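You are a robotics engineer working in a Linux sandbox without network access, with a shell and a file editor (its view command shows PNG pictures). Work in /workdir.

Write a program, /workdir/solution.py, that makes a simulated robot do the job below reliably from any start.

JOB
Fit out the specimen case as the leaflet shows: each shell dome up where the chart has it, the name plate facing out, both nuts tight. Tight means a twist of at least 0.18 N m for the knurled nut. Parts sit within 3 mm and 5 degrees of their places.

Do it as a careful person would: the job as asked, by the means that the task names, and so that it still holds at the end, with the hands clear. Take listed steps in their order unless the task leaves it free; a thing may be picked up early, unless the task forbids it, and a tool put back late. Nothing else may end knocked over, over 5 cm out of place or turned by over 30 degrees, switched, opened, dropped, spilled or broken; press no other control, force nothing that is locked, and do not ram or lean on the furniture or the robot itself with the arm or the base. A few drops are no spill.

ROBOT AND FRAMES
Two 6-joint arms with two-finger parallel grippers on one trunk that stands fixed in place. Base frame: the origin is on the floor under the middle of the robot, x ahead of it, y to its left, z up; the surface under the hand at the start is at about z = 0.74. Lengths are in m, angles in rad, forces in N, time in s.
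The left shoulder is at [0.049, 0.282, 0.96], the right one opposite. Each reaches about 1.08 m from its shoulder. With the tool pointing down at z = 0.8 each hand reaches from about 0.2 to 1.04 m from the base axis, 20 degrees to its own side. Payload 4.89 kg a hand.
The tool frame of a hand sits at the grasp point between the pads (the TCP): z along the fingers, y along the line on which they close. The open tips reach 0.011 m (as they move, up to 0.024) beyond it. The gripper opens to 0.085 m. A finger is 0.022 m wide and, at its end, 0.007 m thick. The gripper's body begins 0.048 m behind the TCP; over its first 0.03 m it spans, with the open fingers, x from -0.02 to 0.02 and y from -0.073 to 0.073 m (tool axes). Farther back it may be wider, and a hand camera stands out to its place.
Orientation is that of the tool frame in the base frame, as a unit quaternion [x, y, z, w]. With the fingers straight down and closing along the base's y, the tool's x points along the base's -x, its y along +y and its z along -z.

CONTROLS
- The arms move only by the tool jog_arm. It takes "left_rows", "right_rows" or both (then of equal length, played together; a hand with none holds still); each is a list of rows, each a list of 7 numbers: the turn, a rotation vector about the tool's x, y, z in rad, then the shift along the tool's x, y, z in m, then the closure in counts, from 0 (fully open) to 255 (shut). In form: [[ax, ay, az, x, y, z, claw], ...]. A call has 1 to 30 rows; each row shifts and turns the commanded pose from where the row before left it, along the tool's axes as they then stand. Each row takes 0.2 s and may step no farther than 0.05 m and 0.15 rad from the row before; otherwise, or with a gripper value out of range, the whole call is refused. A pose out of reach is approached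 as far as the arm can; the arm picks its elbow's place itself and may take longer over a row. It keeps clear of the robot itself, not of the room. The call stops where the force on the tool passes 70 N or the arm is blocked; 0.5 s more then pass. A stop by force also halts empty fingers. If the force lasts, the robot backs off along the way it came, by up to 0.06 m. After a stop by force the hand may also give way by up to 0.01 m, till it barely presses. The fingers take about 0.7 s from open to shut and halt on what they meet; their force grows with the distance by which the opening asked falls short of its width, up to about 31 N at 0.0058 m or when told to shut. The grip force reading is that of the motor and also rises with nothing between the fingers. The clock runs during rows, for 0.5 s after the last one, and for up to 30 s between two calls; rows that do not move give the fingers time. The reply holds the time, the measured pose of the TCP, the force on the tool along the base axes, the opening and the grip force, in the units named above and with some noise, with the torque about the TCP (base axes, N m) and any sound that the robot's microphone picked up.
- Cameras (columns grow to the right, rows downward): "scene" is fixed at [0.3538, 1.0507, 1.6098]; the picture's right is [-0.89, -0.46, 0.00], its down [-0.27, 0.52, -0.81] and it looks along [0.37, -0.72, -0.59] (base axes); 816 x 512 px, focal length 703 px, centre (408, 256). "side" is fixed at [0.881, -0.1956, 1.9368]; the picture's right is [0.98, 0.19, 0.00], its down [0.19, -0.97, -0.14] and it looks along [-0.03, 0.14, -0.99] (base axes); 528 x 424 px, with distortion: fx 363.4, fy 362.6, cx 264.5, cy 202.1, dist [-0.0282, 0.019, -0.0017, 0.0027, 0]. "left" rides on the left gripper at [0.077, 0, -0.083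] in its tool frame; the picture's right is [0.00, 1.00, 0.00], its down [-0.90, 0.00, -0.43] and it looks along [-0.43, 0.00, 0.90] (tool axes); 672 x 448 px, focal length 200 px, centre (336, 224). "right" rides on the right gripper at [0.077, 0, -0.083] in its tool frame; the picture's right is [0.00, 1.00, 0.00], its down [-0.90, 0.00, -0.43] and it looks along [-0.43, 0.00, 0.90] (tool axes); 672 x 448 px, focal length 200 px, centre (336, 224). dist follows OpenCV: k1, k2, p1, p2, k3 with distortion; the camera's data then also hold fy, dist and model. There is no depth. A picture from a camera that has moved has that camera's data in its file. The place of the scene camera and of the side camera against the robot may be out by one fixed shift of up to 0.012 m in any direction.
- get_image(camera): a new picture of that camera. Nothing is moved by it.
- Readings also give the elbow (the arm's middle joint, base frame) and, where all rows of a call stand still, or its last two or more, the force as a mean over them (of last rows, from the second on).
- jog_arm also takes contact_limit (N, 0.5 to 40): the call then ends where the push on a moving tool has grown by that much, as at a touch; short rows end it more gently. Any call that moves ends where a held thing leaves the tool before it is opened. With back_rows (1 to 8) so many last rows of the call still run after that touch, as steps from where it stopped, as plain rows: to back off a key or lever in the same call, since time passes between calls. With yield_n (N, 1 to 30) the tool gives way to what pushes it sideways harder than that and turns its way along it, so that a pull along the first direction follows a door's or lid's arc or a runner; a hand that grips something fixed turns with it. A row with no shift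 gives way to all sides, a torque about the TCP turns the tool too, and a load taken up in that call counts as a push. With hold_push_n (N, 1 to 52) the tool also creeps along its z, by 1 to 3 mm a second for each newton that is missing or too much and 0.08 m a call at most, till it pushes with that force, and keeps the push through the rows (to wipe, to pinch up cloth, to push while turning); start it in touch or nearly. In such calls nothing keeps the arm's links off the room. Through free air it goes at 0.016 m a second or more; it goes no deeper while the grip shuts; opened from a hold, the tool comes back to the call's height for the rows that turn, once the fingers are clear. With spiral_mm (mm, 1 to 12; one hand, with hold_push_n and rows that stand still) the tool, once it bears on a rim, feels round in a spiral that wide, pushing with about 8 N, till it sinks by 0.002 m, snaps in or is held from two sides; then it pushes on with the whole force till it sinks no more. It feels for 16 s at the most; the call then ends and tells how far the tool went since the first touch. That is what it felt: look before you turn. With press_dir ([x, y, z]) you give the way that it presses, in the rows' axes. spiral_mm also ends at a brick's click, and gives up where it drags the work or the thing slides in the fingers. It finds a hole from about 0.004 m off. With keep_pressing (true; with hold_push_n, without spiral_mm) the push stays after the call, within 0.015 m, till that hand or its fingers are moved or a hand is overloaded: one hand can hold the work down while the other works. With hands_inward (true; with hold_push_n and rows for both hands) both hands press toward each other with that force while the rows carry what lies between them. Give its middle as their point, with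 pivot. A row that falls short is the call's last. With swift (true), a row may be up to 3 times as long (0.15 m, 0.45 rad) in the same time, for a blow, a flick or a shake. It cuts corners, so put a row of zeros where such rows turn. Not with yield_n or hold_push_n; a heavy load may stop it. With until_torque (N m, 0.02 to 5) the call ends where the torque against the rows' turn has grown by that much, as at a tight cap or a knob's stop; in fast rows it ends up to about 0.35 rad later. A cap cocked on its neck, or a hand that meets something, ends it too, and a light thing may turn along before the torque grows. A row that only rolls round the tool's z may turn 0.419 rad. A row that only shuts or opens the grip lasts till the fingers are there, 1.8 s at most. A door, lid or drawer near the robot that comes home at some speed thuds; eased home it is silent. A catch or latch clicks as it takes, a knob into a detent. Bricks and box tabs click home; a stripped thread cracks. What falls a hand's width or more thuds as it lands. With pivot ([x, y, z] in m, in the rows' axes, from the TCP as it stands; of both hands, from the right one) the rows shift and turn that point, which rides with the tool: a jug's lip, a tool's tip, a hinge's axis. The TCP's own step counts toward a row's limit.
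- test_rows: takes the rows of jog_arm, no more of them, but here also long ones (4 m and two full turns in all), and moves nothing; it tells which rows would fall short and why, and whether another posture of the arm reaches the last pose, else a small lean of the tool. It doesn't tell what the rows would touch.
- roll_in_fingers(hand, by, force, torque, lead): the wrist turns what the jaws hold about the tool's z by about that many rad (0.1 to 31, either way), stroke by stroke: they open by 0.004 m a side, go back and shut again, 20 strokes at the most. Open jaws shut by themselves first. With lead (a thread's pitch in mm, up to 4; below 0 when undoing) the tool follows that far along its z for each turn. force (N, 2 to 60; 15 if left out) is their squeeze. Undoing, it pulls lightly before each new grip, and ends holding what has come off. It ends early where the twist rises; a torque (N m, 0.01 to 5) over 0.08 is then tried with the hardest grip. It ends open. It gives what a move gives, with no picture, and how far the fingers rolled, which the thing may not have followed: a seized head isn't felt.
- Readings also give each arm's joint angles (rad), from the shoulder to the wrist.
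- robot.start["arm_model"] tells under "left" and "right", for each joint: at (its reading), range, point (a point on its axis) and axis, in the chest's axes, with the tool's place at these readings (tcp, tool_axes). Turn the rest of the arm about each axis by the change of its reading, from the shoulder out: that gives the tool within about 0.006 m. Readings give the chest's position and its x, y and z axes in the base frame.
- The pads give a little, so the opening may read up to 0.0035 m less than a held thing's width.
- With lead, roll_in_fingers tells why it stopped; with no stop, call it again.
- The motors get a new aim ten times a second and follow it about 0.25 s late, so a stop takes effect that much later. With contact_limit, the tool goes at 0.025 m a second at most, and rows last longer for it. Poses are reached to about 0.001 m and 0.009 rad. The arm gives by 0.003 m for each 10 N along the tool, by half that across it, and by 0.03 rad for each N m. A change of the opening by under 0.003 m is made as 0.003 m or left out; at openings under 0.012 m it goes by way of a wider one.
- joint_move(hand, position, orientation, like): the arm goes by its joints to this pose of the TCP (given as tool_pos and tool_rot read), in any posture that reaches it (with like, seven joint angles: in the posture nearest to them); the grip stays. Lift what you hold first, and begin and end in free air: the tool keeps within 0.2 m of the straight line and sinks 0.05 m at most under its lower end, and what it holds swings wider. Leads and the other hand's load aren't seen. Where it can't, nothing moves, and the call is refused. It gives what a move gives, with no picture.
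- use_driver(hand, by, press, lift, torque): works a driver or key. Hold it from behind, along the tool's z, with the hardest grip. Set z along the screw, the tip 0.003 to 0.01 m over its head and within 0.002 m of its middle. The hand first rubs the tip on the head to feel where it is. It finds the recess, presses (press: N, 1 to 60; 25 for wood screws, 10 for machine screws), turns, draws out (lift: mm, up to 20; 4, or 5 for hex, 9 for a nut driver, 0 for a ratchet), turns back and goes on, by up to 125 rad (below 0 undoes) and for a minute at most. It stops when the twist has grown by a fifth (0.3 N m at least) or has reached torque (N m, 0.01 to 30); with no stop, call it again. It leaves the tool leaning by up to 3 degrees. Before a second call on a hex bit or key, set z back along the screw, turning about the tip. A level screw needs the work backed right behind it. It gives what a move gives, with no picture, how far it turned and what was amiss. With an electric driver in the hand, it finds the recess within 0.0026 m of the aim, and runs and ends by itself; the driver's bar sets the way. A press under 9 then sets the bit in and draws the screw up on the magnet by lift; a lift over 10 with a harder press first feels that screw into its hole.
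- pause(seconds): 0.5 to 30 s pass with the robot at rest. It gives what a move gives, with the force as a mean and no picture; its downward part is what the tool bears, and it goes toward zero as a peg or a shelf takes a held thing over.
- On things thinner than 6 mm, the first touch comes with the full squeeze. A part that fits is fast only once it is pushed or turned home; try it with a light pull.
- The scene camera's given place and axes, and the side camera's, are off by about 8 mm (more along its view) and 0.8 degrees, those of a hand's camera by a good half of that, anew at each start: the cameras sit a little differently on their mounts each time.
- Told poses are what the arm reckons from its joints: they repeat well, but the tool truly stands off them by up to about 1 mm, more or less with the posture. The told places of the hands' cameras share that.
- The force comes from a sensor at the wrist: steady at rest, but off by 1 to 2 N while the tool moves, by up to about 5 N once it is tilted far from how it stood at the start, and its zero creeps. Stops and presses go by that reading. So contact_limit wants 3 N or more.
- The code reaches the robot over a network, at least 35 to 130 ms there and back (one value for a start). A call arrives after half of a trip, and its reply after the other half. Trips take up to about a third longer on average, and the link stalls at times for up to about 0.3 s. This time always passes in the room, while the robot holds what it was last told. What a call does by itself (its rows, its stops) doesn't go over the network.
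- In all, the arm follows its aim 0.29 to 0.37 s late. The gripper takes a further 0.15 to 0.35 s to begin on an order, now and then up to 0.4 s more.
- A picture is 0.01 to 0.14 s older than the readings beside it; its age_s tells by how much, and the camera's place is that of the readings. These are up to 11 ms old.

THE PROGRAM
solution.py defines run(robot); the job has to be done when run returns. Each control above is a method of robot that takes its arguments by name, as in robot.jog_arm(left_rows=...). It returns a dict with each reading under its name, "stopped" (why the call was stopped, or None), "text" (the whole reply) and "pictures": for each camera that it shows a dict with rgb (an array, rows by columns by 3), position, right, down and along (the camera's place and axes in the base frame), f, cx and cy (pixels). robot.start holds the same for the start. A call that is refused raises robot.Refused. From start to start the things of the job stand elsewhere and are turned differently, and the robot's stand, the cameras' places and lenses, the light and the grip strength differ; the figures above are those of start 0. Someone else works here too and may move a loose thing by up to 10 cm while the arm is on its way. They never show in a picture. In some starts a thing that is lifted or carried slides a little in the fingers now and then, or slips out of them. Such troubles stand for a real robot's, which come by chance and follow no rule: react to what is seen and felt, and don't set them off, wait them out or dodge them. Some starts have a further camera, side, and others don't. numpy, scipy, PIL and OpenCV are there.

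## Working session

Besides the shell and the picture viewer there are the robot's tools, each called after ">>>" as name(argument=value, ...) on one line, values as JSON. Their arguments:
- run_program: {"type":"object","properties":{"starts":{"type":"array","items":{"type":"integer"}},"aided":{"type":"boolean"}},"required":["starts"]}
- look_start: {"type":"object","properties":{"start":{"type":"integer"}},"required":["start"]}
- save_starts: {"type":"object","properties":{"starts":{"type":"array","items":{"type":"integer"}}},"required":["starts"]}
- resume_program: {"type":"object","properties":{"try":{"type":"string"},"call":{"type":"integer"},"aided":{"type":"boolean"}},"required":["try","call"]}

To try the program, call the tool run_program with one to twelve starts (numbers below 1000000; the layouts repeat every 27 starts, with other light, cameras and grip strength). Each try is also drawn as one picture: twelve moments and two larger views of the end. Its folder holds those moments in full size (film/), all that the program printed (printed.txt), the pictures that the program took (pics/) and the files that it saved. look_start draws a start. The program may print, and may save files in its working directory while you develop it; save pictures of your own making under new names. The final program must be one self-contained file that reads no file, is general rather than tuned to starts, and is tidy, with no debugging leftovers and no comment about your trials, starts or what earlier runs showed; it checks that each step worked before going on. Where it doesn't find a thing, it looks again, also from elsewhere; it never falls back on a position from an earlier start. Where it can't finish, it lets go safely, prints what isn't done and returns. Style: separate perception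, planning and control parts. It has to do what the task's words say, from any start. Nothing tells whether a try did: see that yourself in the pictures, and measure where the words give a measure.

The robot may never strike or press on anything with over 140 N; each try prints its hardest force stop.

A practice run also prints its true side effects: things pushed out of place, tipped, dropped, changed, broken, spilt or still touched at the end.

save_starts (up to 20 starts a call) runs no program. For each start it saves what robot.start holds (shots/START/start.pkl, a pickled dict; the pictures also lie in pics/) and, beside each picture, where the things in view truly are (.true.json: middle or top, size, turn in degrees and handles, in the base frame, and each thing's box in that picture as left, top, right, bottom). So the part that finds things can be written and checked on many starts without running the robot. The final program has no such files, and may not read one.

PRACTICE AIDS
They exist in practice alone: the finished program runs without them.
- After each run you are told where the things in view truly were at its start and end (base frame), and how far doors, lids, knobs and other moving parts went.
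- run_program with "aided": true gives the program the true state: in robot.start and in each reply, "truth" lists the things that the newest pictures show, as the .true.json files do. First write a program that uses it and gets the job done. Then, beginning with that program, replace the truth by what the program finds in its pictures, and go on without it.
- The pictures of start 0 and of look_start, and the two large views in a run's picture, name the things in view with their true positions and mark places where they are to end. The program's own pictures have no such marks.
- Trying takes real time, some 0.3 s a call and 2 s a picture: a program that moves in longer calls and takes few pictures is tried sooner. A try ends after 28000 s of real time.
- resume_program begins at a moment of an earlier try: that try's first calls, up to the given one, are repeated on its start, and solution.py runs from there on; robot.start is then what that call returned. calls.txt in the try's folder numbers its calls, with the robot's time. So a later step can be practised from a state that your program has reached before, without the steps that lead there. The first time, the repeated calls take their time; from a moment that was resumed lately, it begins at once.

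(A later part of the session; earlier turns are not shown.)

```bash
cd /workdir/dev; cat src/a_base.py src/b_things.py src/e_plan.py
```

```text
"""Fits out the specimen case: dividers, shells, name plate, lid and nuts.

Parts of this file: geometry, the things of the job, perception, planning, control, the job.
Lengths are in metres and poses are 4 x 4 matrices in the base frame unless said otherwise.
"""
from dataclasses import dataclass, field
from itertools import product
from operator import itemgetter

import cv2
import numpy as np
from scipy import ndimage
from scipy.optimize import linear_sum_assignment
from scipy.spatial.transform import Rotation

# ======================================================================================
# Geometry
# ======================================================================================

MM = 0.001
DEG = np.pi / 180
TABLE = 0.74
UP = np.array([0.0, 0.0, 1.0])


def turn(vector):
    return Rotation.from_rotvec(vector).as_matrix()


def turn_vector(rotation):
    return Rotation.from_matrix(rotation).as_rotvec()


def rigid(rotation=np.eye(3), position=(0, 0, 0)):
    pose = np.eye(4)
    pose[:3, :3], pose[:3, 3] = rotation, position
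    return pose


def flat(x, y, yaw=0.0, z=0.0):
    """A level pose."""
    return rigid(turn(yaw * UP), (x, y, z))


def nudge(step):
    """The pose of a small step: three shifts, then three turns."""
    return rigid(turn(step[3:]), step[:3])


def inverse(pose):
    return rigid(pose[:3, :3].T, -pose[:3, :3].T @ pose[:3, 3])


def apply(pose, points):
    return np.asarray(points) @ pose[:3, :3].T + pose[:3, 3]


def shifted(pose, shift):
    return rigid(pose[:3, :3], pose[:3, 3] + shift)


def raised(pose, height):
    return shifted(pose, height * UP)


def at_height(pose, z):
    return raised(pose, z - pose[2, 3])


def yaw_of(pose):
    return np.arctan2(pose[1, 0], pose[0, 0])


def tilt_of(pose):
    return np.arctan2(np.hypot(*pose[:2, 2]), pose[2, 2])


def wrap(angle, period=2 * np.pi):
    return (angle + period / 2) % period - period / 2


def distance(a, b):
    """The level distance between two poses."""
    return float(np.hypot(*(a[:2, 3] - b[:2, 3])))


# ======================================================================================
# The things of the job. Each has its frame in the middle of its underside, x along it.
# ======================================================================================


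@dataclass(eq=False)
class Shape:
    """Sample points on the edges of a thing, and boxes that hide what is behind them."""
    points: np.ndarray
    tangents: np.ndarray
    boxes: np.ndarray


def line(start, end, spacing=5.0):
    start, end = np.array(start, float), np.array(end, float)
    length = np.linalg.norm(end - start)
    count = max(2, round(length / spacing))
    share = (np.arange(count)[:, None] + 0.5) / count
    return start + share * (end - start), np.tile((end - start) / length, (count, 1))


def ring(centre, radius, count):
    angle = np.arange(count) * 2 * np.pi / count
    cos, sin = np.cos(angle), np.sin(angle)
    return np.array(centre) + radius * np.c_[cos, sin, 0 * cos], np.c_[-sin, cos, 0 * cos]


def shape_from_mm(edges, boxes=()):
    return Shape(np.vstack([e[0] for e in edges]) * MM, np.vstack([e[1] for e in edges]),
                 np.array(boxes, float).reshape(-1, 2, 3) * MM)


def case_shape():
    """The front, which bears the holder of the name plate, is at -y."""
    edges = []
    for s in (1, -1):
        edges += [line((-184, s * 79.5, 38), (184, s * 79.5, 38), 7),
                  line((s * 184, -79.5, 38), (s * 184, 79.5, 38), 6)]
        for z in (38, 8):
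            edges += [line((x - 26, s * 68.5, z), (x + 26, s * 68.5, z), 8) for x in range(-130, 131, 65)]
            edges += [line((s * 160, y - 28, z), (s * 160, y + 28, z), 7) for y in (-35, 35)]
        for x in SHORT_SLOTS_MM:
            edges.append(line((x - 2, s * 73, 38), (x + 2, s * 73, 38)))
            for side in (x - 3, x + 3):
                edges += [line((side, s * 69.5, 38), (side, s * 72, 38)),
                          line((side, s * 68.5, 35), (side, s * 68.5, 11), 8)]
        edges.append(line((s * 164.5, -2, 38), (s * 164.5, 2, 38)))
        for side in (-3, 3):
            edges += [line((s * 161, side, 38), (s * 163.5, side, 38)),
                      line((s * 160, side, 35), (s * 160, side, 11), 8)]
    walls = [((-184, 68.5, 0), (184, 79.5, 38)), ((-184, -79.5, 0), (184, -68.5, 38)),
             ((160, -79.5, 0), (184, 79.5, 38)), ((-184, -79.5, 0), (-160, 79.5, 38))]
    return shape_from_mm(edges, walls)


def lid_shape():
    edges = [ring((0, 0, 24.5), 11, 24)]
    for s in (1, -1):
        edges += [line((-181.5, s * y, 7.9), (181.5, s * y, 7.9), 8) for y in (67.5, 77.5)]
        edges += [line((x, s * 68.5, 7.9), (x, s * 76.5, 7.9), 2) for x in (-181.5, 181.5)]
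        edges += [ring((s * 174, 0, 4.4), 7.8, 24), ring((s * 174, 0, 4.4), 3.5, 12)]
    rails = [((-181.5, 67.5, 0), (181.5, 77.5, 7.9)), ((-181.5, -77.5, 0), (181.5, -67.5, 7.9))]
    return shape_from_mm(edges, rails)


def strip_shape(length, thickness, height, notches=()):
    """A divider or the name plate, standing on its edge; its top face is what is looked for."""
    half, side = length / 2, thickness / 2
    ends = [-half] + [x + d for x in notches for d in (-3, 3)] + [half]
    edges = [line((x, -side + 0.8, height), (x, side - 0.8, height), 0.6) for x in ends]
    edges += [line((x, -side + 0.8, 0), (x, side - 0.8, 0), 1.2) for x in (-half, half)]
    for start, end in zip(ends[::2], ends[1::2]):
        edges += [line((start + 1, y, height), (end - 1, y, height), 3) for y in (-side, side)]
    return shape_from_mm(edges, [((-half, -side, 0), (half, side, height))])


def nut_shape():
    return shape_from_mm([ring((0, 0, 15.5), 11.7, 32), ring((0, 0, 15.5), 3, 16)])


SHORT_SLOTS_MM = (-97.5, -32.5, 32.5, 97.5)
CASE, LID, NUT = case_shape(), lid_shape(), nut_shape()
LONG_DIVIDER = strip_shape(328, 5, 26, SHORT_SLOTS_MM)
SHORT_DIVIDER = strip_shape(145, 5, 26)
PLATE = strip_shape(60, 4, 28)

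CELL_HALF = np.array([30, 33]) * MM
CASE_FLOOR, CASE_TOP, STUD_TOP = 8 * MM, 38 * MM, 54 * MM
GLASS_TOP, RACK_TOP, KNOB_MIDDLE = 4 * MM, 8 * MM, np.array([0, 0, 17 * MM])
DIVIDER_HEIGHT, PLATE_HEIGHT, NUT_HEIGHT = 26 * MM, 28 * MM, 15.5 * MM

# How the parts stand in their rack, whose x runs along the long divider. The plate's text faces its -y.
RACK_LONG = flat(0, 0, 0, 8 * MM)
RACK_SHORTS = [flat(x * MM, -106 * MM, -90 * DEG, 8 * MM) for x in (-6.5, 35.5, 77.5, 119.5)]
RACK_PLATE = flat(-70.5 * MM, -105 * MM, -90 * DEG, 8 * MM)

# Where the parts belong, in the frame of the case.
SEAT_LONG = flat(0, 0, 0, CASE_FLOOR)
SEAT_SHORTS = [flat(x * MM, 0, 90 * DEG, CASE_FLOOR) for x in SHORT_SLOTS_MM]
SEAT_PLATE = flat(0, -82 * MM, 0, 8 * MM)
SEAT_LID = flat(0, 0, 0, CASE_TOP)
SEAT_NUTS = [flat(x * MM, 0, 0, CASE_TOP + 4.4 * MM) for x in (174, -174)]


def joined(*parts):
    """One shape made of shapes at poses that are square to each other."""
    return Shape(np.vstack([apply(pose, shape.points) for shape, pose in parts]),
                 np.vstack([shape.tangents @ pose[:3, :3].T for shape, pose in parts]),
                 np.vstack([np.sort(apply(pose, shape.boxes), axis=1) for shape, pose in parts]))


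SHUT_CASE = joined((CASE, np.eye(4)), (LID, SEAT_LID), (LONG_DIVIDER, SEAT_LONG),
                   *((SHORT_DIVIDER, seat) for seat in SEAT_SHORTS))


@dataclass(frozen=True)
class Piece:
    """A small loose thing. Sizes in mm; the colour is lightness, redness and yellowness against the table.

    The skew is the angle in degrees from its length to the fingers that hold it across.
    """
    name: str
    length: float
    width: float
    height: float
    colour: tuple
    arms: int = 0
    skew: float = 0.0

    @property
    def oblong(self):
        return self.length > 1.2 * self.width

    @property
    def bulk(self):
        return solid(-self.length / 2, self.length / 2, -self.length / 2, self.length / 2, self.height)

    def outline(self, scale=1.0, count=60):
        angle = np.arange(count) * 2 * np.pi / count
        swell = 0.82 + 0.20 * np.cos(self.arms * angle) if self.arms else 1.0
        return np.c_[self.length * np.cos(angle) * swell, self.width * np.sin(angle) * swell] * scale * MM / 2

    def dome(self):
        """Points all over a shell, whose outline shrinks toward the top."""
        return np.vstack([np.c_[self.outline(np.cos(angle), 30), np.full(30, self.height * MM * np.sin(angle))]
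                          for angle in np.linspace(0, 85, 7) * DEG])

    def height_at(self, width):
        """The height at which the dome is that wide."""
        return self.height * MM * np.sqrt(max(1 - (width / MM / self.width) ** 2, 0))


SHELLS = {shell.name: shell for shell in (
    Piece("fan scallop", 36, 36, 12, (0.2, 0.25, -0.09)),
    Piece("young paua", 48, 34, 14, (-0.55, -1.3, -0.92), skew=-3),
    Piece("rock mussel", 50, 24, 14, (-0.82, -0.27, -0.84)),
    Piece("ribbed cockle", 33, 33, 16, (0.36, -0.05, -0.06)),
    Piece("sea urchin", 36, 36, 21, (-0.33, -0.27, 0.1)),
    Piece("spotted cowrie", 40, 27, 19, (-0.7, 0.21, 0.38)),
    Piece("turban snail", 32, 32, 24, (-1.25, -0.06, -0.02)),
    Piece("violet snail", 31, 31, 21, (-0.42, 0.27, -0.64)),
    Piece("cushion star", 42, 42, 12, (-0.38, 0.42, 0.8), arms=5),
    Piece("wedge clam", 44, 29, 14, (0.0, -0.02, 0.62)))}

NUTS = [Piece(f"{which} nut", 26, 26, 15.5, (-0.3, 0.35, 1.2)) for which in ("first", "second")]

# The chart, as seen from the front of the case: back row, then front row.
CHART = (("fan scallop", "young paua", "rock mussel", "ribbed cockle", "sea urchin"),
         ("spotted cowrie", "turban snail", "violet snail", "cushion star", "wedge clam"))


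def cell_seat(name):
    """Where a shell belongs in the case. As in the leaflet, only the mussel lies along the case."""
    row = 0 if name in CHART[0] else 1
    across = SHELLS[name].oblong and name != "rock mussel"
    return flat((CHART[row].index(name) - 2) * 65 * MM, (35.5 - 71 * row) * MM, 90 * DEG * across, CASE_FLOOR)


def nearest_cell(pose):
    """The middle of the cell in which a pose lies; both are in the frame of the case."""
    return rigid(position=min(map(cell_seat, SHELLS), key=lambda seat: distance(seat, pose))[:3, 3])


def solid(x0, x1, y0, y1, height):
    """A plain block, in mm: the room that a thing takes up."""
    return Shape(np.zeros((0, 3)), np.zeros((0, 3)), np.array([[(x0, y0, 0), (x1, y1, height)]]) * MM)


CASE_BULK = solid(-184, 184, -86, 86, 38)
LID_BULK = solid(-182, 182, -78, 78, 25)
STUD_BULK = solid(-13, 13, -13, 13, 54)
RACK_BULK = solid(-100, 150, -180, 25, 12)


# ======================================================================================
# Planning
# ======================================================================================

SIDES = {"left": 1, "right": -1}
TOOL_DOWN = np.diag([-1.0, 1.0, -1.0])
OPEN = 0.085
CLEAR_Z = TABLE + 0.09
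CARRY_Z = TABLE + STUD_TOP + 0.01
TALLEST_SHELL = max(shell.height for shell in SHELLS.values()) * MM
CAMERA_BACK = CAMERA_MOUNT[0, 3]


def tool_pose(x, y, z, yaw=0.0, lean=0.0):
    """Fingers down. At yaw 0 they close along y and the camera is on the robot's side; a lean points them ahead."""
    return rigid(turn(yaw * UP) @ turn((0, -lean, 0)) @ TOOL_DOWN, (x, y, z))


def tool_yaw(pose):
    return np.arctan2(-pose[0, 1], pose[1, 1])


def shoulder(side):
    return np.array([0.06, 0.42 * SIDES[side], 0.96])


def within_reach(side, pose):
    """Whether the upper arm and the forearm together span the way to the wrist, and the wrist can roll so far."""
    wrist = pose[:3, 3] - 0.242 * pose[:3, 2] - shoulder(side)
    bearing = np.arctan2(wrist[1], wrist[0]) + SIDES[side] * np.arcsin(0.134 / max(np.hypot(*wrist[:2]), 0.14))
    outward, sideways = turn(bearing * UP).T[:2]
    offset = np.cross(pose[:3, 2], sideways)
    span = wrist - 0.1 * offset / np.linalg.norm(offset)
    return np.hypot(span @ outward, span[2]) < 0.808 and abs(tool_yaw(pose) - bearing) < 165 * DEG


def pulled_in(side, pose):
    """The pose, moved toward the shoulder as far as reach demands."""
    inward = np.r_[shoulder(side)[:2] - pose[:2, 3], 0]
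    for share in np.arange(0, 0.5, 0.002):
        if within_reach(side, shifted(pose, share * inward)):
            return shifted(pose, share * inward)
    return pose


def look_pose(side, place, height, yaw=0.0, lean=0.0):
    """The camera about that high over the place."""
    x, y = place[:2, 3] + CAMERA_BACK * np.array([np.cos(yaw), np.sin(yaw)])
    return pulled_in(side, tool_pose(x, y, TABLE + height + CAMERA_MOUNT[2, 3], yaw, lean))


def grip_at(x, y, z, yaw, lean, gap):
    """The tool in a thing's frame, with the lowest edge of its fingertips at that height."""
    tips = tool_pose(x, y, z + FINGER_HALF_WIDTH * abs(np.sin(lean)), yaw, lean)
    return shifted(tips, -tip_reach(gap) * tips[:3, 2])


def squared(pose, yaw=-90 * DEG):
    """The pose of a thing that looks the same from both ends, taken the way round that is nearer to the yaw."""
    return pose if abs(wrap(yaw_of(pose) - yaw)) <= 90 * DEG else pose @ flat(0, 0, np.pi)


def first_in_reach(side, grips, poses, lift=0.02):
    """The first grip with which the hand reaches the thing in all these poses, and a little above them."""
    for grip in grips:
        if all(within_reach(side, raised(pose @ grip, height)) for pose in poses for height in (0, lift)):
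            return grip
    return None


LEANS = np.arange(0, 36, 3) * DEG


def knob_grips():
    """For a squared lid."""
    return [grip_at(0, 0, 7 * MM, 90 * DEG, lean, 22 * MM) for lean in LEANS]


def swayed(grip):
    """A grip on a strip, and the same swayed to either side about the fingertips, for a little more reach."""
    tips = rigid(position=apply(grip, (0, 0, 0.02)))
    return [tips @ nudge((0, 0, 0, sway * DEG, 0, 0)) @ inverse(tips) @ grip for sway in (0, 3, -3, 5, -5, 7, -7, 9, -9)]


def face_grip(strip, along=0.0, yaw=0.0, lean=0.0):
    """By the faces of a standing strip, as low as its seat allows."""
    return grip_at(along, 0, PLATE_HEIGHT - 7 * MM if strip.shape is PLATE else 9 * MM, yaw, lean, 5 * MM)


OFF_CENTRE = 17 * MM
HAND_OVER = rigid(turn((45 * DEG, 0, 0)), (0.72, 0, TABLE + 0.11))


def edge_grips(strip, face):
    """Across a lying strip, with room left for a grip off its centre: the tool, and the strip once it is squeezed."""
    half, thick, height = strip.shape.boxes[0, 1]
    pose = strip.pose @ face.frame
    deviations = sorted(product((0, 9, -9, 18, -18), repeat=3), key=lambda angles: np.abs(angles) @ (2, 1, 2))
    for x in (-23 * MM, -45 * MM, 57 * MM)[:1 if strip.shape is PLATE else 3]:
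        middle = flat(x * face.frame[0, 0], 0, 0, -thick)
        for sway, lean, twist in np.array(deviations) * DEG:
            settled = pose @ middle @ nudge((0, 0, 0, sway - pose[2, 1] / 2, 0, twist))
            grip = first_in_reach("right", [grip_at(0, 0, -thick, 0, lean, height)], [settled], 0.03)
            if grip is not None:
                yield settled @ grip, settled @ inverse(face.frame @ middle)
                break


def wall_grips():
    """For the near wall of a squared case, left of its middle."""
    return [grip_at(x * MM, -74 * MM, 22 * MM, 0, lean, 11 * MM) for lean in LEANS for x in (-52, -72)]


def lid_parking(case_start, case_now):
    """A place for the lid behind the case, on the ground that the case has left free."""
    start, now = squared(case_start), squared(case_now)
    corners = np.array([(x, -0.078, 0) for x in (-0.182, 0.182)])
    for share in np.arange(0.5, 1.001, 0.02):
        place = flat(*((1 - share) * now[:2, 3] + share * start[:2, 3]),
                     (1 - share) * yaw_of(now) + share * yaw_of(start), TABLE)
        if apply(inverse(now) @ place, corners)[:, 1].min() > 0.1:
            break
    return place


def clearance(points, bodies):
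    """The level distance of each point from the nearest of the bodies."""
    least = np.full(len(points), np.inf)
    for body in bodies:
        local, (low, high) = apply(inverse(body.pose), points)[:, :2], body.shape.boxes[0, :, :2]
        least = np.minimum(least, np.linalg.norm(local - np.clip(local, low, high), axis=1))
    return least


def reaches_upright(side, place):
    return all(within_reach(side, tool_pose(*place[:2, 3], TABLE + z)) for z in (0.02, 0.1))


def bearing_of(side, place):
    x, y = place[:2, 3] - shoulder(side)[:2]
    return np.arctan2(y, x)


def least_lean(side, place):
    """How far the hand must lean to reach the place."""
    for lean in np.arange(0, 46, 3) * DEG:
        pose = flat(*place[:2, 3], 0, TABLE) @ grip_at(0.008 * (lean > 0), 0, 0, bearing_of(side, place), lean, 0.04)
        if reaches_upright(side, place) or lean and all(within_reach(side, raised(pose, z)) for z in (0, 0.04)):
            break
    return lean


DIAGONAL = 41 * DEG
NARROW_GAP = 29.8 * MM


def closing_yaws(piece):
    """The tool's yaws against a piece with which the fingers hold it firmly."""
    if piece.arms:
        return np.pi / 2 + np.arange(piece.arms) * np.pi / piece.arms
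    return np.arange(0, 1 if piece.oblong else 180, 3) * DEG


def too_wide(shell):
    """Whether the fingers have no room beside the shell's rim in its cell."""
    return shell.oblong and shell.width * MM > NARROW_GAP


def span_of(piece, pose, frame):
    """Where a piece begins and ends along the y of a frame."""
    outline = apply(inverse(frame) @ pose, np.c_[piece.outline(), np.zeros(60)])
    return outline[:, 1].min(), outline[:, 1].max()


@dataclass
class Pinch:
    """How to take a piece: the tool, with the shut fingertips on the ground, and the opening to go down with.

    `room` is the least space between a finger and the piece, and `settled` the piece's pose once it is squeezed.
    """
    tool: np.ndarray
    width: float
    opening: float
    room: float
    settled: np.ndarray


def table_pinch(side, piece, pose, obstacles):
    lean = least_lean(side, pose)
    yaws = bearing_of(side, pose) + np.array([0, -15, 15]) * DEG if lean else yaw_of(pose) + closing_yaws(piece)
    options = []
    for yaw in wrap(yaws, np.pi):
        frame = flat(*pose[:2, 3], yaw, pose[2, 3])
        low, high = span_of(piece, pose, frame)
        tool = frame @ grip_at(0.005 * (lean > 0), (low + high) / 2, 0, 0, lean, high - low)
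        fingers = [(x, y, 0) for x in (-0.011, 0.011) for y in (low - 0.02, high + 0.02)]
        merit = min(clearance(apply(frame, fingers), obstacles).min(), 0.01) - 0.001 * abs(yaw)
        options.append((merit + within_reach(side, raised(tool, 0.04)), Pinch(tool, high - low, high - low + 0.012, 0.006, pose)))
    return max(options, key=itemgetter(0))[1]


def cell_pinch(shell, pose, cell):
    """The fingers keep clear of the walls of the cell and, as far as that allows, of the shell."""
    off, options = inverse(cell) @ pose, []
    for angle in np.arange(0, 180, 3) * DEG:
        yaw, twist = yaw_of(off) + angle, min(wrap(angle - closing_yaws(shell), np.pi), key=abs)
        over = flat(*off[:2, 3], yaw, off[2, 3])
        low, high = span_of(shell, off, over)
        middle, lopsided = apply(over, (0, (low + high) / 2, 0)), np.mean(span_of(shell, off @ flat(0, 0, twist), over))
        for opening in np.arange(24, 48) * MM:
            corners = [(s * x, opening / 2 + y, 0) for x, y in ((0.011, 0.007), (0.007, 0.0135)) for s in (1, -1)]
            play = CELL_HALF - 1.1 * MM - abs(apply(flat(0, 0, yaw), corners)[:, :2]).max(axis=0)
            if play.min() > 0 and abs(twist) < 50 * DEG:
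                frame = flat(*np.clip(middle[:2], -play, play), yaw, off[2, 3])
                aside, across, _ = apply(inverse(frame), middle)
                room = (opening - high + low) / 2 - abs(across)
                merit = min(room, 3 * MM) - 0.4 * max(abs(aside) - 2 * MM, 0) - 5 * MM * abs(twist)
                settled = frame @ flat(aside, -lopsided, twist - angle)
                options.append((merit, cell @ frame, high - low, opening, room, cell @ settled))
    _, frame, width, *rest = max(options, key=itemgetter(0))
    return Pinch(squared(frame, 0) @ grip_at(0, 0, 0, 0, 0, width), width, *rest)


RAKE_GAP = 16 * MM


def rake_way(side, piece, pose, obstacles):
    """The tool behind a far piece and at the end of a clear lane that leads to upright reach, or None."""
    behind, best, most = piece.length * MM / 2 + 0.017, None, 0.02
    for angle in np.array([0, -15, 15, -30, 30, -45, 45]) * DEG:
        frame = flat(*pose[:2, 3], bearing_of(side, pose) + angle, pose[2, 3])
        grip = first_in_reach(side, [grip_at(behind, 0, 0, 0, lean, RAKE_GAP) for lean in LEANS], [frame], 0.04)
        for length in np.arange(0.03, 0.2, 0.01):
            end = frame @ flat(-length, 0)
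            lane = apply(frame, np.c_[np.linspace(-length, behind, 20), np.zeros((20, 2))])
            room = min(clearance(lane, obstacles).min(), clearance(lane[:1], obstacles)[0] - 0.015, 0.04)
            if grip is not None and room > most + MM and reaches_upright(side, end @ flat(0.025, 0)):
                best, most = (frame @ grip, end @ flat(-0.006, 0) @ grip), room
    return best


def tool_for(place, in_hand, yaw):
    """The upright tool, turned to that yaw, such that what it holds is at the place."""
    pose = rigid(turn(yaw * UP) @ TOOL_DOWN)
    return shifted(pose, place[:3, 3] - (pose @ in_hand)[:3, 3])


def free_spot(sides, near, obstacles, room):
    """A place on the table that these hands reach upright, with that much room round it if that can be."""
    points = Grid((0.67, -0.6), (0.9, 0.54), 0.01).points(TABLE).reshape(-1, 3)
    merit = np.minimum(clearance(points, obstacles), room) - 0.03 * np.linalg.norm(points - near[:3, 3], axis=1)
    return next(rigid(position=point) for point in points[np.argsort(-merit)]
                if all(reaches_upright(side, rigid(position=point + (0.02, 0, 0))) for side in sides))


MOST_LEAN, LAYING_LEAN = 45 * DEG, 72 * DEG


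def turning_grip(shell, pose, obstacles):
    """The left tool on the rim of an overturned shell, leaning so that laying the hand over rights it; or None."""
    tilt = tilt_of(pose)
    lean = np.clip(tilt - LAYING_LEAN - 20 * DEG, 0, MOST_LEAN)
    if tilt < 150 * DEG:
        yaws = wrap(np.arctan2(-pose[1, 2], -pose[0, 2]) + np.array([0, -15, 15]) * DEG)
    else:
        yaws = sorted(wrap(yaw_of(pose) + np.r_[closing_yaws(shell), closing_yaws(shell) + np.pi]), key=abs)
    low = max(pose[2, 3] - TABLE - 8 * MM * np.cos(lean) - FINGER_HALF_WIDTH * np.sin(lean), 1.5 * MM)
    sweep = [(-0.18 * np.sin(lean), 0, 0), (-0.12 * np.sin(lean), 0, 0), (-0.02, 0.04, 0), (-0.02, -0.04, 0)]
    best, most = None, 0.015
    for yaw in yaws:
        frame = flat(*pose[:2, 3], yaw, TABLE)
        tool = frame @ grip_at(8 * MM * np.sin(lean), 0, low, 0, lean, shell.width * MM)
        room = min(clearance(apply(frame, sweep), obstacles).min(), 0.035)
        if room > most and all(within_reach("left", raised(tool, height)) for height in (0, 0.06)):
            best, most = tool, room
    return best


def laying_pose(near, obstacles):
    """The left tool laid over to its own side, camera up, with the fingertips on the table where there is room."""
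    points = Grid((0.76, 0.3), (0.86, 0.5), 0.01).points(TABLE).reshape(-1, 3)
    room = np.min([clearance(points + (0, y, 0), obstacles) for y in np.arange(0, 0.3, 0.03)], axis=0)
    x, y, _ = points[np.argmax(np.minimum(room, 0.09) - 0.03 * np.linalg.norm(points - near[:3, 3], axis=1))]
    return grip_at(x, y, TABLE, 90 * DEG, -LAYING_LEAN, 0.03)


def lane_to(goal, start, case):
    """Poses that lead round the back of the case to the goal, so that a load passes over little of what is fitted."""
    frame = squared(case)
    (x0, y0, _), (x1, y1, _) = apply(inverse(frame), [start[:3, 3], goal[:3, 3]])
    outside = abs(x0) > 0.184
    corners = [(np.sign(x0) * 0.245, 0.14)] * int(outside and y0 < 0.14) + [(x1, 0.14)] * int(outside or y0 > 0.08)
    return [shifted(goal, frame[:3, :2] @ (x - x1, y - y1)) for x, y in corners]


def filling_order(case):
    """The shells of the row nearer to the robot come first, from the right."""
    seats = {shell: inverse(squared(case)) @ case @ cell_seat(name) for name, shell in SHELLS.items()}
    return sorted(seats, key=lambda shell: (seats[shell][1, 3] > 0, -seats[shell][0, 3]))


def plate_by_corner(x, y, z, lean):
    """The name plate in the frame of the case, by a lower corner that dips and that is tipped toward the wall."""
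    return rigid(turn((4 * DEG, 0, 0)) @ turn((0, lean, 0)), (x, y, z)) @ flat(-30 * MM, 0)


MOST_TORQUE = 0.28


def nut_torque(squeeze):
    """Well over the twist that counts as tight, but under that at which fingers of this strength slip."""
    return float(np.clip(0.0105 * squeeze, 0.2, MOST_TORQUE))


def spiral(pose, radius, sink):
    """A way that rubs round the pose in widening turns, sinks meanwhile, and ends in the middle."""
    shares = np.sqrt(np.arange(1, 41) / 40)
    turns = [(radius * k * np.cos(6 * np.pi * k), radius * k * np.sin(6 * np.pi * k), -sink * k * k) for k in shares]
    return [shifted(pose, shift) for shift in turns] + [raised(pose, -sink)]


def between(start, end, share):
    """A pose on the way; the yaw goes the plain way, never round the back."""
    yaws = tool_yaw(start), tool_yaw(end)
    first, last = (turn(-yaw * UP) @ pose[:3, :3] for yaw, pose in zip(yaws, (start, end)))
    rotation = turn((yaws[0] + share * (yaws[1] - yaws[0])) * UP) @ first @ turn(share * turn_vector(first.T @ last))
    return rigid(rotation, start[:3, 3] + share * (end[:3, 3] - start[:3, 3]))


def way_through(poses, step):
    """The poses, with more between them, so that no step is longer than the rows of a jog may be."""
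    way = [poses[0]]
    for start, end in zip(poses, poses[1:]):
        angle = abs(tool_yaw(end) - tool_yaw(start)) + np.arccos(np.clip(start[:3, 2] @ end[:3, 2], -1, 1))
        count = int(max(np.linalg.norm(end[:3, 3] - start[:3, 3]) / step, angle / min(0.14, 4 * step))) + 1
        way += [between(start, end, (k + 1) / count) for k in range(count)]
    return way


def over_the_top(side, start, end, z=CLEAR_Z):
    """Up, across above all that stands on the table, and down to the end."""
    rise = [pulled_in(side, at_height(start, max(z, start[2, 3])))]
    if start[2, 3] < z and distance(start, rise[0]) > 0:
        rise.insert(0, pulled_in(side, raised(start, 0.02)))
    return rise + [pulled_in(side, at_height(end, max(z, end[2, 3]))), end]


def low_way(side, poses, in_hand, obstacles):
    """A way over the poses along which a small load stays just above what it passes."""
    way = [pulled_in(side, at_height(pose, TABLE + 0.08)) for pose in way_through(poses, 0.02)]
    points = np.array([(pose @ in_hand)[:3, 3] for pose in way])
    tops = np.max([(body.pose[2, 3] + body.shape.boxes[0, 1, 2]) * (clearance(points, [body]) < 0.05)
                   for body in obstacles], axis=0).clip(TABLE + TALLEST_SHELL)
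    ramps = (tops - np.linalg.norm(points[:, None, :2] - points[:, :2], axis=2)).max(axis=1)
    return [raised(pose, z + 0.008 - point[2]) for pose, z, point in zip(way, ramps, points)]


def misplacement(piece, pose, place):
    """How far a piece is from its place, as a share of what the job allows."""
    angle = wrap(yaw_of(inverse(place) @ pose), np.pi) * piece.oblong
    return max(distance(pose, place) / (3 * MM), abs(angle) / (5 * DEG))


def levelled(pose):
    return flat(pose[0, 3], pose[1, 3], yaw_of(pose), pose[2, 3])
```

```bash
cd /workdir/dev; cat src/f_ctl.py; sed -n 1,400p src/g_job.py
```

```text
# ======================================================================================
# Control
# ======================================================================================


class Trouble(Exception):
    """A step didn't work."""


class Hand:
    """One arm with its gripper and camera.

    Jogs are relative, so the commanded pose is tracked in `aim`. The body that the fingers hold is the `load`;
    its pose follows the hand until it is let go or lost.
    """

    DEAD_BAND = np.array([0.0007] * 3 + [0.006] * 3)

    def __init__(self, robot, side):
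        self.robot, self.side, self.camera = robot, side, Camera()
        self.load = self.last_load = self.in_hand = None
        self._read(robot.start)
        self.aim, self.opening = self.pose, self.gap

    def _read(self, reply):
        rotation = Rotation.from_quat(reply[f"{self.side}_tool_rot"]).as_matrix()
        self.pose = rigid(rotation, reply[f"{self.side}_tool_pos"])
        self.gap, self.squeeze = reply[f"{self.side}_finger_gap"], reply[f"{self.side}_finger_force"]
        self.joints = reply[f"{self.side}_joint angles"]
        if self.load:
            self.load.pose = self.pose @ self.in_hand
            if not self.pinching or "left the tool" in (reply["stopped"] or ""):
                self.load = None

    def _call(self, control, **arguments):
        """Returns why the call was stopped, or None."""
        try:
            reply = control(**arguments)
        except self.robot.Refused as refusal:
            raise Trouble(f"the robot refused: {refusal}") from refusal
        self._read(reply)
        return reply["stopped"]

    def offset_from(self, pose):
        """The measured pose less the given one: three shifts and three turns, in the base's axes."""
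        return np.r_[self.pose[:3, 3] - pose[:3, 3], turn_vector(self.pose[:3, :3] @ pose[:3, :3].T)]

    def _jog(self, way, **options):
        """Plays a way that begins at the aim. Returns why it was stopped, or None."""
        claw = int(np.clip(round((0.0853 - self.opening) / 0.000333), 0, 255))
        steps = [inverse(start) @ end for start, end in zip(way, way[1:])]
        rows = [[*map(float, turn_vector(step[:3, :3])), *map(float, step[:3, 3]), claw] for step in steps]
        stopped = self._call(self.robot.jog_arm, **{f"{self.side}_rows": rows}, **options)
        aim = way[-1]
        if stopped:
            passed = way_through(way, 0.0005)
            aim = min(passed, key=lambda pose: np.linalg.norm(self.offset_from(pose) * (1, 1, 1, 0.1, 0.1, 0.1)))
        offset = self.offset_from(aim)
        offset -= np.clip(offset, -self.DEAD_BAND, self.DEAD_BAND)
        self.aim = rigid(turn(offset[3:]) @ aim[:3, :3], aim[:3, 3] + offset[:3])
        return stopped

    def move(self, *poses, step=0.04, **options):
        """Goes through the poses in straight lines. Returns why it was stopped, or None."""
        way = way_through([self.aim, *poses], step)[1:]
        for first in range(0, len(way), 28):
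            stopped = self._jog([self.aim] + way[first:first + 28], **options)
            if stopped:
                return stopped
        return None

    def go(self, *poses, step=0.04):
        """A move through free air, which nothing should stop."""
        stopped = self.move(*poses, step=step)
        if stopped:
            raise Trouble(f"the {self.side} hand was {stopped}")

    def rise(self, height, step=0.04):
        self.go(raised(self.aim, height), step=step)

    def travel(self, pose, z=CLEAR_Z, step=0.04):
        self.go(*over_the_top(self.side, self.aim, pose, z), step=step)

    def tool_at(self, place):
        """The pose of the tool that brings its load to that place."""
        return place @ inverse(self.in_hand)

    def carry(self, end, way=None):
        """Takes the load along a way, or else above all that stands on the table, and feels its way down to the end."""
        self.check_hold()
        z = CARRY_Z + end[2, 3] - (end @ self.in_hand)[2, 3]
        self.go(*(way or over_the_top(self.side, self.aim, end, z)[:-1]), step=0.02)
        self.check_hold()
        if np.linalg.norm((end - self.aim)[:3, 3]) > 2 * MM and self.touch(end, 8, 0.005):
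            self.rise(0.003)
        self.check_hold()

    def touch(self, pose, limit=4.0, step=0.0025):
        """Feels its way toward the pose. Returns how far short of it the hand ended."""
        stopped = self.move(pose, step=step, contact_limit=limit)
        return float(np.linalg.norm(self.offset_from(pose)[:3])) if stopped else 0.0

    def set_opening(self, opening):
        self.opening = opening
        if self._jog([self.aim, self.aim]):
            self._jog([self.aim, self.aim])

    @property
    def pinching(self):
        return self.opening == 0 and self.gap > 1.5 * MM

    def grasp(self, body, least, most):
        """Shuts the fingers on a body, whose width between them has to lie within these bounds."""
        self.set_opening(0)
        if not least < self.gap < most:
            self.set_opening(min(self.gap + 0.008, OPEN))
            raise Trouble(f"the {self.side} hand missed its grip")
        self.load = self.last_load = body
        self.in_hand = inverse(self.pose) @ body.pose

    def check_hold(self):
        if not self.load:
            raise Trouble(f"the {self.side} hand lost what it held")

    def load_is_at(self, pose):
        """Corrects the grip by what was seen or felt."""
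        self.check_hold()
        self.load.pose, self.in_hand = pose, inverse(self.pose) @ pose

    def screw(self, angle, lead, torque):
        """Turns what the jaws hold, stroke by stroke, and ends open. Returns whether the twist stopped it."""
        self.load = None
        stopped = self._call(self.robot.roll_in_fingers, hand=self.side, by=angle, lead=lead, torque=torque)
        self.aim, self.opening = self.pose, self.gap
        return any(word in (stopped or "") for word in ("torque", "too hard"))

    def unwind(self):
        """Rolls the upright tool back to yaw 0, the way round that the wrist allows."""
        shares = np.linspace(0, 1, 15) * (self.joints[0] - self.joints[-1])
        self._jog([self.aim @ flat(0, 0, share) for share in shares])

    def look(self):
        picture = self.robot.get_image(camera=self.side)["pictures"][self.side]
        return View(picture, self.camera, self.pose[:3, 3], self.gap)


# ======================================================================================
# The job
# ======================================================================================

NEAR_TABLE = np.array([0.02, 0.02, 0.001, 0.003, 0.003, 0.1])
LID_IN_FINGERS = np.array([0.003, 0.003, 0.003, 0.03, 0.02, 0.03])
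STRIP_IN_FINGERS = np.array([0, 0.001, 0, 0, 0, 0.01])
LOOKOUTS = {"left": ((0.88, 0.2, 0.92), (0.86, 0.45, 0.95), (0.74, 0.36, 0.92), (0.9, -0.02, 0.98)),
            "right": ((0.74, -0.1, 0.93), (0.88, -0.28, 0.95), (0.74, -0.3, 0.93), (0.9, 0.08, 0.98))}
LID_SLIDES = steps_within((0, 6 * MM, 6 * MM, 6 * DEG, 0, 9 * DEG), (1, 7, 7, 9, 1, 37))


class Job:
    def __init__(self, robot):
        self.left, self.right = Hand(robot, "left"), Hand(robot, "right")
        self.case = self.case_start = self.work = self.lid = self.rack = None
        self.strips, self.in_rack, self.seated = [], [], []
        self.pieces, self.on_studs, self.searched, self.fallen = {}, {}, set(), set()

    # ---- Shared steps

    def park(self, hand):
        pose = tool_pose(0.56, 0.5 * SIDES[hand.side], 0.98)
        if distance(hand.aim, pose) > 0.01:
            hand.opening = OPEN
            hand.travel(pose)

    def take_turn(self, hand):
        """Gets the other hand out of the way."""
        self.park(self.left if hand is self.right else self.right)
        return hand

    def look_from(self, hand, pose):
        hand.opening = OPEN
        hand.travel(pulled_in(hand.side, pose))
        return hand.look()

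    def refit(self, body, view, others=()):
        """Finds the case or the lid again: near where it was, unless it clearly matches better farther off."""
        start, body.freedom, fits = body.pose, NEAR_TABLE, []
        pattern, name = (CASE_PATTERN, "case") if body is self.case else (LID_PATTERN, "lid")
        for wide in (False, True):
            if wide:
                yaws = yaw_of(start) + np.arange(-20, 20.1, 1.5) * DEG
                body.pose, _ = slide_pattern(pattern, [view], Grid.around(start, 0.33, 2 * MM), yaws, (), start[2, 3])
            fit([body, *others], [view], (6, 4, 2.5, 1.5, 1.5))
            note("refit", name, wide, ps(body.pose), body.support, body.seen, "moved", distance(start, body.pose) / MM)
            if body.seen > 40 and body.support > (0.45 if distance(start, body.pose) < 3 * MM else 0.72):
                fits.append((body.support - 0.08 * wide, at_height(levelled(body.pose), start[2, 3])))
                if body.support > 0.78:
                    break
        body.pose = max(fits, key=itemgetter(0))[1] if fits else start
        if not fits:
            raise Trouble(f"the {name} is not where it was")

    def see_case(self, hand):
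        over = shifted(self.case.pose, (0, 0.1 * SIDES[hand.side], 0))
        self.refit(self.case, self.look_from(hand, look_pose(hand.side, over, 0.2)))

    def find_again(self, body):
        """Finds a strip or the lid that has left its place or the fingers. Returns its uppermost face."""
        self.see_case(self.right)
        stations = ((0, 0, 0.2), (0, 0.09, 0.175), (0, -0.09, 0.175), (-0.07, 0, 0.175))
        views = [self.look_from(self.right, look_pose("right", shifted(body.pose, (dx, dy, 0)), height))
                 for dx, dy, height in stations]
        face, merit, pose = find_fallen(body, views, self.in_rack + self.seated)
        note("fallen", FACES[body.shape].index(face), merit, ps(pose), "tilt", turn_vector(levelled(pose)[:3, :3].T @ pose[:3, :3]) / DEG, "from", ps(body.pose))
        if merit < 0.3:
            raise Trouble("a part that is not in its place wasn't found")
        if body is not self.lid and face is FACES[body.shape][0]:
            pose = levelled(pose)
        body.pose = pose @ inverse(face.frame)
        return face

    def obstacles(self, but=None):
        return ([Body(CASE_BULK, self.case.pose), Body(LID_BULK, self.lid.pose), Body(RACK_BULK, self.rack)]
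                + [body for piece, body in self.pieces.items() if piece is not but])

    def in_case(self, pose):
        return clearance(pose[None, :3, 3], self.obstacles()[:1])[0] == 0

    def on_ground(self, pose):
        """The level pose on what lies below this one."""
        under = [clearance(pose[None, :3, 3], [body])[0] == 0 for body in self.obstacles()[:3]]
        heights = np.array([TABLE + CASE_FLOOR, self.lid.pose[2, 3] + GLASS_TOP, TABLE + RACK_TOP])
        return at_height(levelled(pose), heights[under].max(initial=TABLE))

    # ---- Getting to know the table

    def find_case(self):
        for x, y in ((0.82, -0.08), (0.74, -0.2), (0.8, 0.06), (0.8, -0.35)):
            view = self.look_from(self.right, tool_pose(x, y, 0.98))
            pose, score = find_pattern(CASE_PATTERN, [view], -90 * DEG)
            note("search", ps(pose), score)
            if score > 0.5:
                return pose, view
        raise Trouble("the case wasn't found")

    def calibrated(self, views, rough):
        case = calibrate(views, rough)
        note("camera", ms(views[0].camera), case.support, ps(case.pose))
        if case.support < 0.75:
            raise Trouble("a camera could not be calibrated")
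        return case

    def survey(self):
        self.take_turn(self.right)
        rough, first = self.find_case()
        x, y = rough[:2, 3]
        stations = ((-0.11, -0.32, 0.97, 0), (-0.12, -0.05, 0.89, 0), (-0.13, -0.06, 0.92, -80), (-0.13, 0.02, 0.92, 80))
        views = [first] + [self.look_from(self.right, tool_pose(x + dx, y + dy, z, yaw * DEG))
                           for dx, dy, z, yaw in stations]
        self.case = self.calibrated(views, rough)
        if not holder_shows(views, self.case.pose):
            self.case.pose = self.case.pose @ flat(0, 0, np.pi)

        self.lid = Body(LID, find_pattern(LID_PATTERN, views[:1], -90 * DEG, [self.case])[0], ON_TABLE)
        self.refit(self.lid, views[0])
        self.case_start, self.work = self.case.pose, self.lid.pose
        self.rack, score = find_pattern(RACK_PATTERN, views[:3], 0, [self.case])
        note("case", ps(self.case.pose), "rack", ps(self.rack), score)
        if score < 0.5:
            raise Trouble("the rack wasn't found")
        self.strips = ([Body(LONG_DIVIDER, self.rack @ RACK_LONG, ON_TABLE / 5)]
                       + [Body(SHORT_DIVIDER, self.rack @ pose, ON_TABLE / 5) for pose in RACK_SHORTS]
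                       + [Body(PLATE, self.rack @ RACK_PLATE, ON_TABLE / 5)])
        self.in_rack = list(self.strips)
        fit(self.in_rack, views[:2], (2.5, 2, 1.5))

        self.take_turn(self.left)
        stations = ((-0.12, 0.12, 0.9, 0), (-0.14, 0.12, 0.92, -80), (-0.14, 0.14, 0.92, 70), (-0.11, 0.26, 0.96, 0))
        self.calibrated([self.look_from(self.left, tool_pose(x + dx, y + dy, z, yaw * DEG))
                         for dx, dy, z, yaw in stations], self.case.pose)

    # ---- The lid and the case change places, so that the hands can work upright on the case

    def grip_knob(self, target):
        """Grips the lid such that the hand can bring it to the target."""
        hand = self.take_turn(self.right)
        height = self.lid.pose[2, 3] - TABLE
        if min(abs(height), abs(height - CASE_TOP)) > 2 * MM:
            self.find_again(self.lid)
        else:
            self.refit(self.lid, self.look_from(hand, look_pose("right", self.lid.pose, 0.19 + height)))
        grip = first_in_reach("right", knob_grips(), [self.lid.pose, target], 0.05)
        if grip is None:
            raise Trouble("the lid is out of reach")
        hand.opening = 0.04
        hand.travel(raised(self.lid.pose @ grip, 0.025), CLEAR_Z + 0.02)
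        if hand.touch(self.lid.pose @ grip) > 4 * MM:
            raise Trouble("the fingers met the lid from above")
        hand.grasp(self.lid, 19 * MM, 26 * MM)
        return hand

    def drag_case(self, target):
        hand, start = self.left, squared(self.case.pose)
        grip = first_in_reach("left", wall_grips(), [start, target], 0.03)
        if grip is None:
            raise Trouble("the case is out of reach")
        hand.opening = 0.03
        hand.travel(raised(start @ grip, 0.03))
        if hand.touch(start @ grip) < 3 * MM:
            hand.grasp(self.case, 7 * MM, 15 * MM)
            hand.move(target @ grip, step=0.01, contact_limit=12)
            hand.set_opening(0.03)
            self.case.pose = at_height(levelled(self.case.pose), TABLE)
        hand.rise(0.04)

    def bring_case_near(self):
        hand = self.grip_knob(squared(self.case_start))
        aside = hand.tool_at(shifted(self.work, (0.02, -0.22, 0.066)))
        hand.carry(aside)
        for attempt in range(4):
            self.see_case(self.left)
            if distance(self.case.pose, self.work) < 0.015:
                break
            if attempt == 3:
                raise Trouble("the case could not be drawn near")
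            self.drag_case(self.work)
        self.park(self.left)
        parking = lid_parking(self.case_start, self.case.pose)
        note("work", ps(self.work), "case", ps(self.case.pose), "parking", ps(parking))
        hand.carry(raised(hand.tool_at(parking), 0.008))
        hand.touch(raised(hand.tool_at(parking), -0.004), 3)
        hand.set_opening(0.04)
        hand.rise(0.03)
        self.lid.pose = parking

    def recalibrate(self, hand):
        """Sharpens the calibration with pictures from close by."""
        self.take_turn(hand)
        side = SIDES[hand.side]
        stations = ((0.08 * side, 0.2, 0), (0.04 * side, 0.16, -85 * side), (-0.06 * side, 0.17, 0), (0, 0.16, 85 * side))
        views = [self.look_from(hand, look_pose(hand.side, shifted(self.case.pose, (0, dy, 0)), height, yaw * DEG))
                 for dy, height, yaw in stations]
        self.refit(self.case, views[0])
        case = Body(CASE, self.case.pose, ON_TABLE)
        fit([case], views, (3, 2, 1.5, 1.5), remount=True)
        note("camera", ms(hand.camera), case.support, ps(case.pose))
        self.case.pose = (case if case.support > 0.75 else self.calibrated(views, self.case.pose)).pose

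    # ---- Dividers and name plate

    def grip_strip(self, hand, strip, grip):
        """Takes a standing strip by its faces."""
        tool = first_in_reach(hand.side, swayed(grip), [strip.pose], 0.03)
        if tool is None:
            raise Trouble("a part is out of reach")
        hand.opening = 0.018
        hand.travel(raised(strip.pose @ tool, 0.022))
        if hand.touch(strip.pose @ tool, step=0.004) > 2 * MM:
            raise Trouble("the fingers met a part from above")
        hand.grasp(strip, 2.5 * MM, 6.5 * MM)
        hand.load_is_at(hand.pose @ inverse(grip))

    def take_by_edges(self, strip, face):
        hand, width = self.right, strip.shape.boxes[0, 1, 2]
        hand.opening = width + 0.012
        for tool, settled in edge_grips(strip, face):
            hand.travel(tool @ flat(0, 0, 0, -0.025))
            short = hand.touch(tool @ flat(0, 0, 0, 0.001), 3)
            note("edges", short / MM)
            if short < 4 * MM:
                hand.rise(0.0004)
                strip.pose = settled
                hand.grasp(strip, width - 4 * MM, width + 3 * MM)
                return
        raise Trouble("the fingers found no room beside a fallen part")

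    def take_lying(self, strip, face, seat):
        """The right hand lifts a lying strip by its edges and tilts it; the left takes it over by its faces."""
        right, left = self.right, self.left
        if strip.shape is not PLATE:
            front = FACES[strip.shape][1]
            strip.pose, face = strip.pose @ face.frame @ inverse(front.frame), front
        grips = [face_grip(strip, OFF_CENTRE + 0.02 * lean, yaw_of(face.frame), lean) for lean in LEANS]
        grip = first_in_reach("left", grips, [self.case.pose @ seat], 0.05)
        if grip is None:
            raise Trouble("the place for a fallen part is out of reach")
        self.take_by_edges(strip, face)
        right.carry(right.tool_at(HAND_OVER @ inverse(face.frame)))
        left.opening = 0.018
        left.travel(strip.pose @ grip @ flat(0, 0, 0, -0.04))
        left.touch(strip.pose @ grip, step=0.004)
        left.grasp(strip, 2.5 * MM, 6.5 * MM)
        right.set_opening(right.gap + 0.01)
        right.go(right.aim @ flat(0, 0, 0, -0.04))
        left.load_is_at(left.pose @ inverse(grip))
        return self.take_turn(left)

    def take_strip(self, strip, seat, along=0.0):
        """Returns the hand that holds the strip by its faces."""
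        hand, grip = self.take_turn(self.right), face_grip(strip, along)
        if strip in self.in_rack:
            view = self.look_from(hand, look_pose("right", strip.pose @ flat(-0.03, 0), 0.175, yaw_of(strip.pose)))
            fit(self.in_rack, [view], (3, 2, 1.5, 1.5))
            note("rack fit", ps(strip.pose), strip.support)
        undisturbed = strip in self.in_rack and strip.support > 0.55
        self.in_rack = [other for other in self.in_rack if other is not strip]
        if not undisturbed:
            face = self.find_again(strip)
            if face is not FACES[strip.shape][0]:
                return self.take_lying(strip, face, seat)
        self.grip_strip(hand, strip, grip)
        hand.rise(0.015, 0.008)
        return hand

    def line_up(self, hand, seat, tolerance, landmark=None):
        """Corrects the hand until a picture shows its load in line with the seat, a pose in the case."""
        for _ in range(4):
            hand.check_hold()
            part, view = hand.load, hand.look()
            part.pose = view.tool @ hand.in_hand
            if part is self.lid:
                hunt(part, view, LID_SLIDES, KNOB_MIDDLE)
            self.refit(self.case, view, [part, *self.seated])
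            if landmark:
                part.pose = part.pose @ flat(end_shift(view, part, landmark, 12 * MM) or 0, 0)
            hand.in_hand, place = inverse(view.tool) @ part.pose, self.case.pose @ seat
            off = inverse(place) @ part.pose
            note("part", ps(off), part.support, part.seen, "grip", ps(inverse(hand.in_hand)), "tilt", turn_vector(off[:3, :3])[:2] / DEG)
            if abs(off[:2, 3]).max() < tolerance and abs(yaw_of(off)) < tolerance / 0.12:
                return
            hand.go(at_height(place, 0) @ inverse(at_height(levelled(part.pose), 0)) @ view.tool)

    def rest_on_walls(self, hand, force):
        """Presses the strip that the hand holds on the walls below, which sets it level in the fingers."""
        if not hand.touch(raised(hand.aim, -0.022), force):
            raise Trouble("a part didn't come to rest on the walls")
        hand.load_is_at(at_height(levelled(hand.pose @ hand.in_hand), TABLE + CASE_TOP))

    def seat_divider(self, hand, seat, landmark):
        """Rubs a divider into its slots."""
        rim, beside = CASE_TOP - CASE_FLOOR, seat @ flat(0, 9 * MM)
        hand.carry(raised(hand.tool_at(self.case.pose @ beside), rim + 0.012))
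        divider = hand.load
        divider.freedom = STRIP_IN_FINGERS
        self.line_up(hand, beside, 1.5 * MM, landmark)
        self.rest_on_walls(hand, 6)
        above = raised(hand.tool_at(self.case.pose @ seat), rim + 0.004)
        hand.go(raised(hand.aim, 0.004), above, step=0.005)
        self.line_up(hand, seat, 0.7 * MM, landmark)
        hand.rise(-0.0055, 0.003)
        for _ in range(3):
            hand.go(*spiral(hand.aim, 2.2 * MM, 3 * MM))
            hand.touch(at_height(hand.aim, above[2, 3] - rim - 0.008), 8, 0.004)
            hand.check_hold()
            note("left", (divider.pose[2, 3] - TABLE - CASE_FLOOR) / MM, "grip", ps(inverse(self.case.pose @ seat) @ hand.pose))
            if divider.pose[2, 3] < TABLE + CASE_FLOOR + 4 * MM:
                hand.set_opening(0.016)
                hand.rise(0.04)
                self.seated.append(Body(divider.shape, self.case.pose @ seat))
                return
        raise Trouble("a divider didn't go down into its slots")

    def fit_long(self):
        seat = inverse(self.case.pose) @ squared(self.case.pose @ SEAT_LONG, 90 * DEG)
        self.seat_divider(self.take_strip(self.strips[0], seat), seat, -94 * MM)

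    def fit_short(self, number):
        seat = sorted(SEAT_SHORTS, key=lambda seat: -(self.case.pose @ seat)[1, 3])[number]
        seat = inverse(self.case.pose) @ squared(self.case.pose @ seat, 0)
        self.seat_divider(self.take_strip(self.strips[1 + number], seat, OFF_CENTRE), seat, -72.5 * MM)

    def insert_plate(self, hand):
        """One corner goes down the wall into the holder and on to its end; the other follows, and the plate drops."""
        on_wall = flat(0, -76 * MM, 0, CASE_TOP + 0.012)
        hand.carry(hand.tool_at(self.case.pose @ on_wall))
        self.refit(self.case, hand.look(), self.seated)
        hand.go(hand.tool_at(self.case.pose @ on_wall))
        self.rest_on_walls(hand, 8)

        def corner_at(x, y, z, lean=6 * DEG):
            return hand.tool_at(self.case.pose @ plate_by_corner(x * MM, y * MM, z * MM, lean))

        hand.go(raised(hand.aim, 0.003), corner_at(24.5, -85, 41), corner_at(24.5, -85, 28), step=0.005)
        hand.go(corner_at(24.5, -80.2, 28), step=0.002)
        short = hand.touch(corner_at(24.5, -80.2, 21.5), 6, 0.0015)
        note("corner in", short / MM)
        if short > 1.5 * MM:
            hand.go(corner_at(24.5, -85, 28), corner_at(24.5, -85, 45), step=0.005)
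            return False
        short = hand.touch(corner_at(36, -80.2, 21.5), 3, 0.001)
        end = 36.7 - short / MM
        note("end", end)
        hand.go(corner_at(end, -80.5, 21.5, 0), step=0.001)
        hand.touch(corner_at(end, -80.8, 14, 0), 4, 0.001)
        hand.check_hold()
        note("plate", ps(inverse(self.case.pose @ SEAT_PLATE) @ hand.load.pose))
        hand.rise(0.001)
        hand.set_opening(0.015)
        return True

    def fit_plate(self):
        plate = self.strips[5]
        hand = self.take_strip(plate, SEAT_PLATE)
        for _ in range(4):
            if not self.insert_plate(hand):
                continue
            probe = self.case.pose @ SEAT_PLATE @ grip_at(0, 9 * MM, PLATE_HEIGHT, 0, 0, 0.015)
            hand.go(raised(hand.aim, 0.018), raised(probe, 0.022))
            proud = hand.touch(raised(probe, -0.004), 5) - 4 * MM
            hand.rise(0.03)
            note("proud", proud / MM)
            if proud < -3 * MM:
                raise Trouble("the name plate is not in its holder")
            if proud < 2.5 * MM:
                return
            plate.pose = raised(self.case.pose @ SEAT_PLATE, proud)
            self.grip_strip(hand, plate, grip_at(0, 0, max(31 * MM - proud, 21 * MM), 0, 0, 4 * MM))
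        raise Trouble("the name plate didn't go into its holder")

    # ---- Shells and nuts

    def loose(self, pieces):
        return [piece for piece in pieces if piece not in self.pieces or not self.in_case(self.pieces[piece].pose)]

    def overview(self, hand, wide):
        """Pictures of the table on a hand's side; a wide overview takes in the middle too."""
        y, side = (self.case.pose if hand is self.left else self.rack)[1, 3], hand.side
        stations = LOOKOUTS[side] if wide else LOOKOUTS[side][:3]
        return [self.look_from(self.take_turn(hand), tool_pose(x, y + dy, z)) for x, dy, z in stations]

    def search(self, piece):
        """Maps the loose shells or nuts: the first time from their side of the table, then from all sides."""
        own, other = (self.right, self.left) if piece in NUTS else (self.left, self.right)
        wide, blank = own in self.searched, self.obstacles()[:3]
        views = (self.overview(other, wide) if wide else []) + self.overview(own, wide)
        self.searched.add(own)
        found = (dict(zip(self.loose(NUTS), find_nuts(views, blank))) if piece in NUTS
                 else find_shells(views, self.loose(SHELLS.values()), blank))
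        note("found", wide, *(f"{piece.name} {ps(pose)}" for piece, pose in found.items()))
        self.pieces.update({piece: Body(piece.bulk, pose) for piece, pose in found.items()})

    def place_of(self, piece):
        if piece not in self.pieces:
            self.search(piece)
        if piece not in self.pieces:
            raise Trouble(f"the {piece.name} wasn't found")
        return self.on_ground(self.pieces[piece].pose)
```

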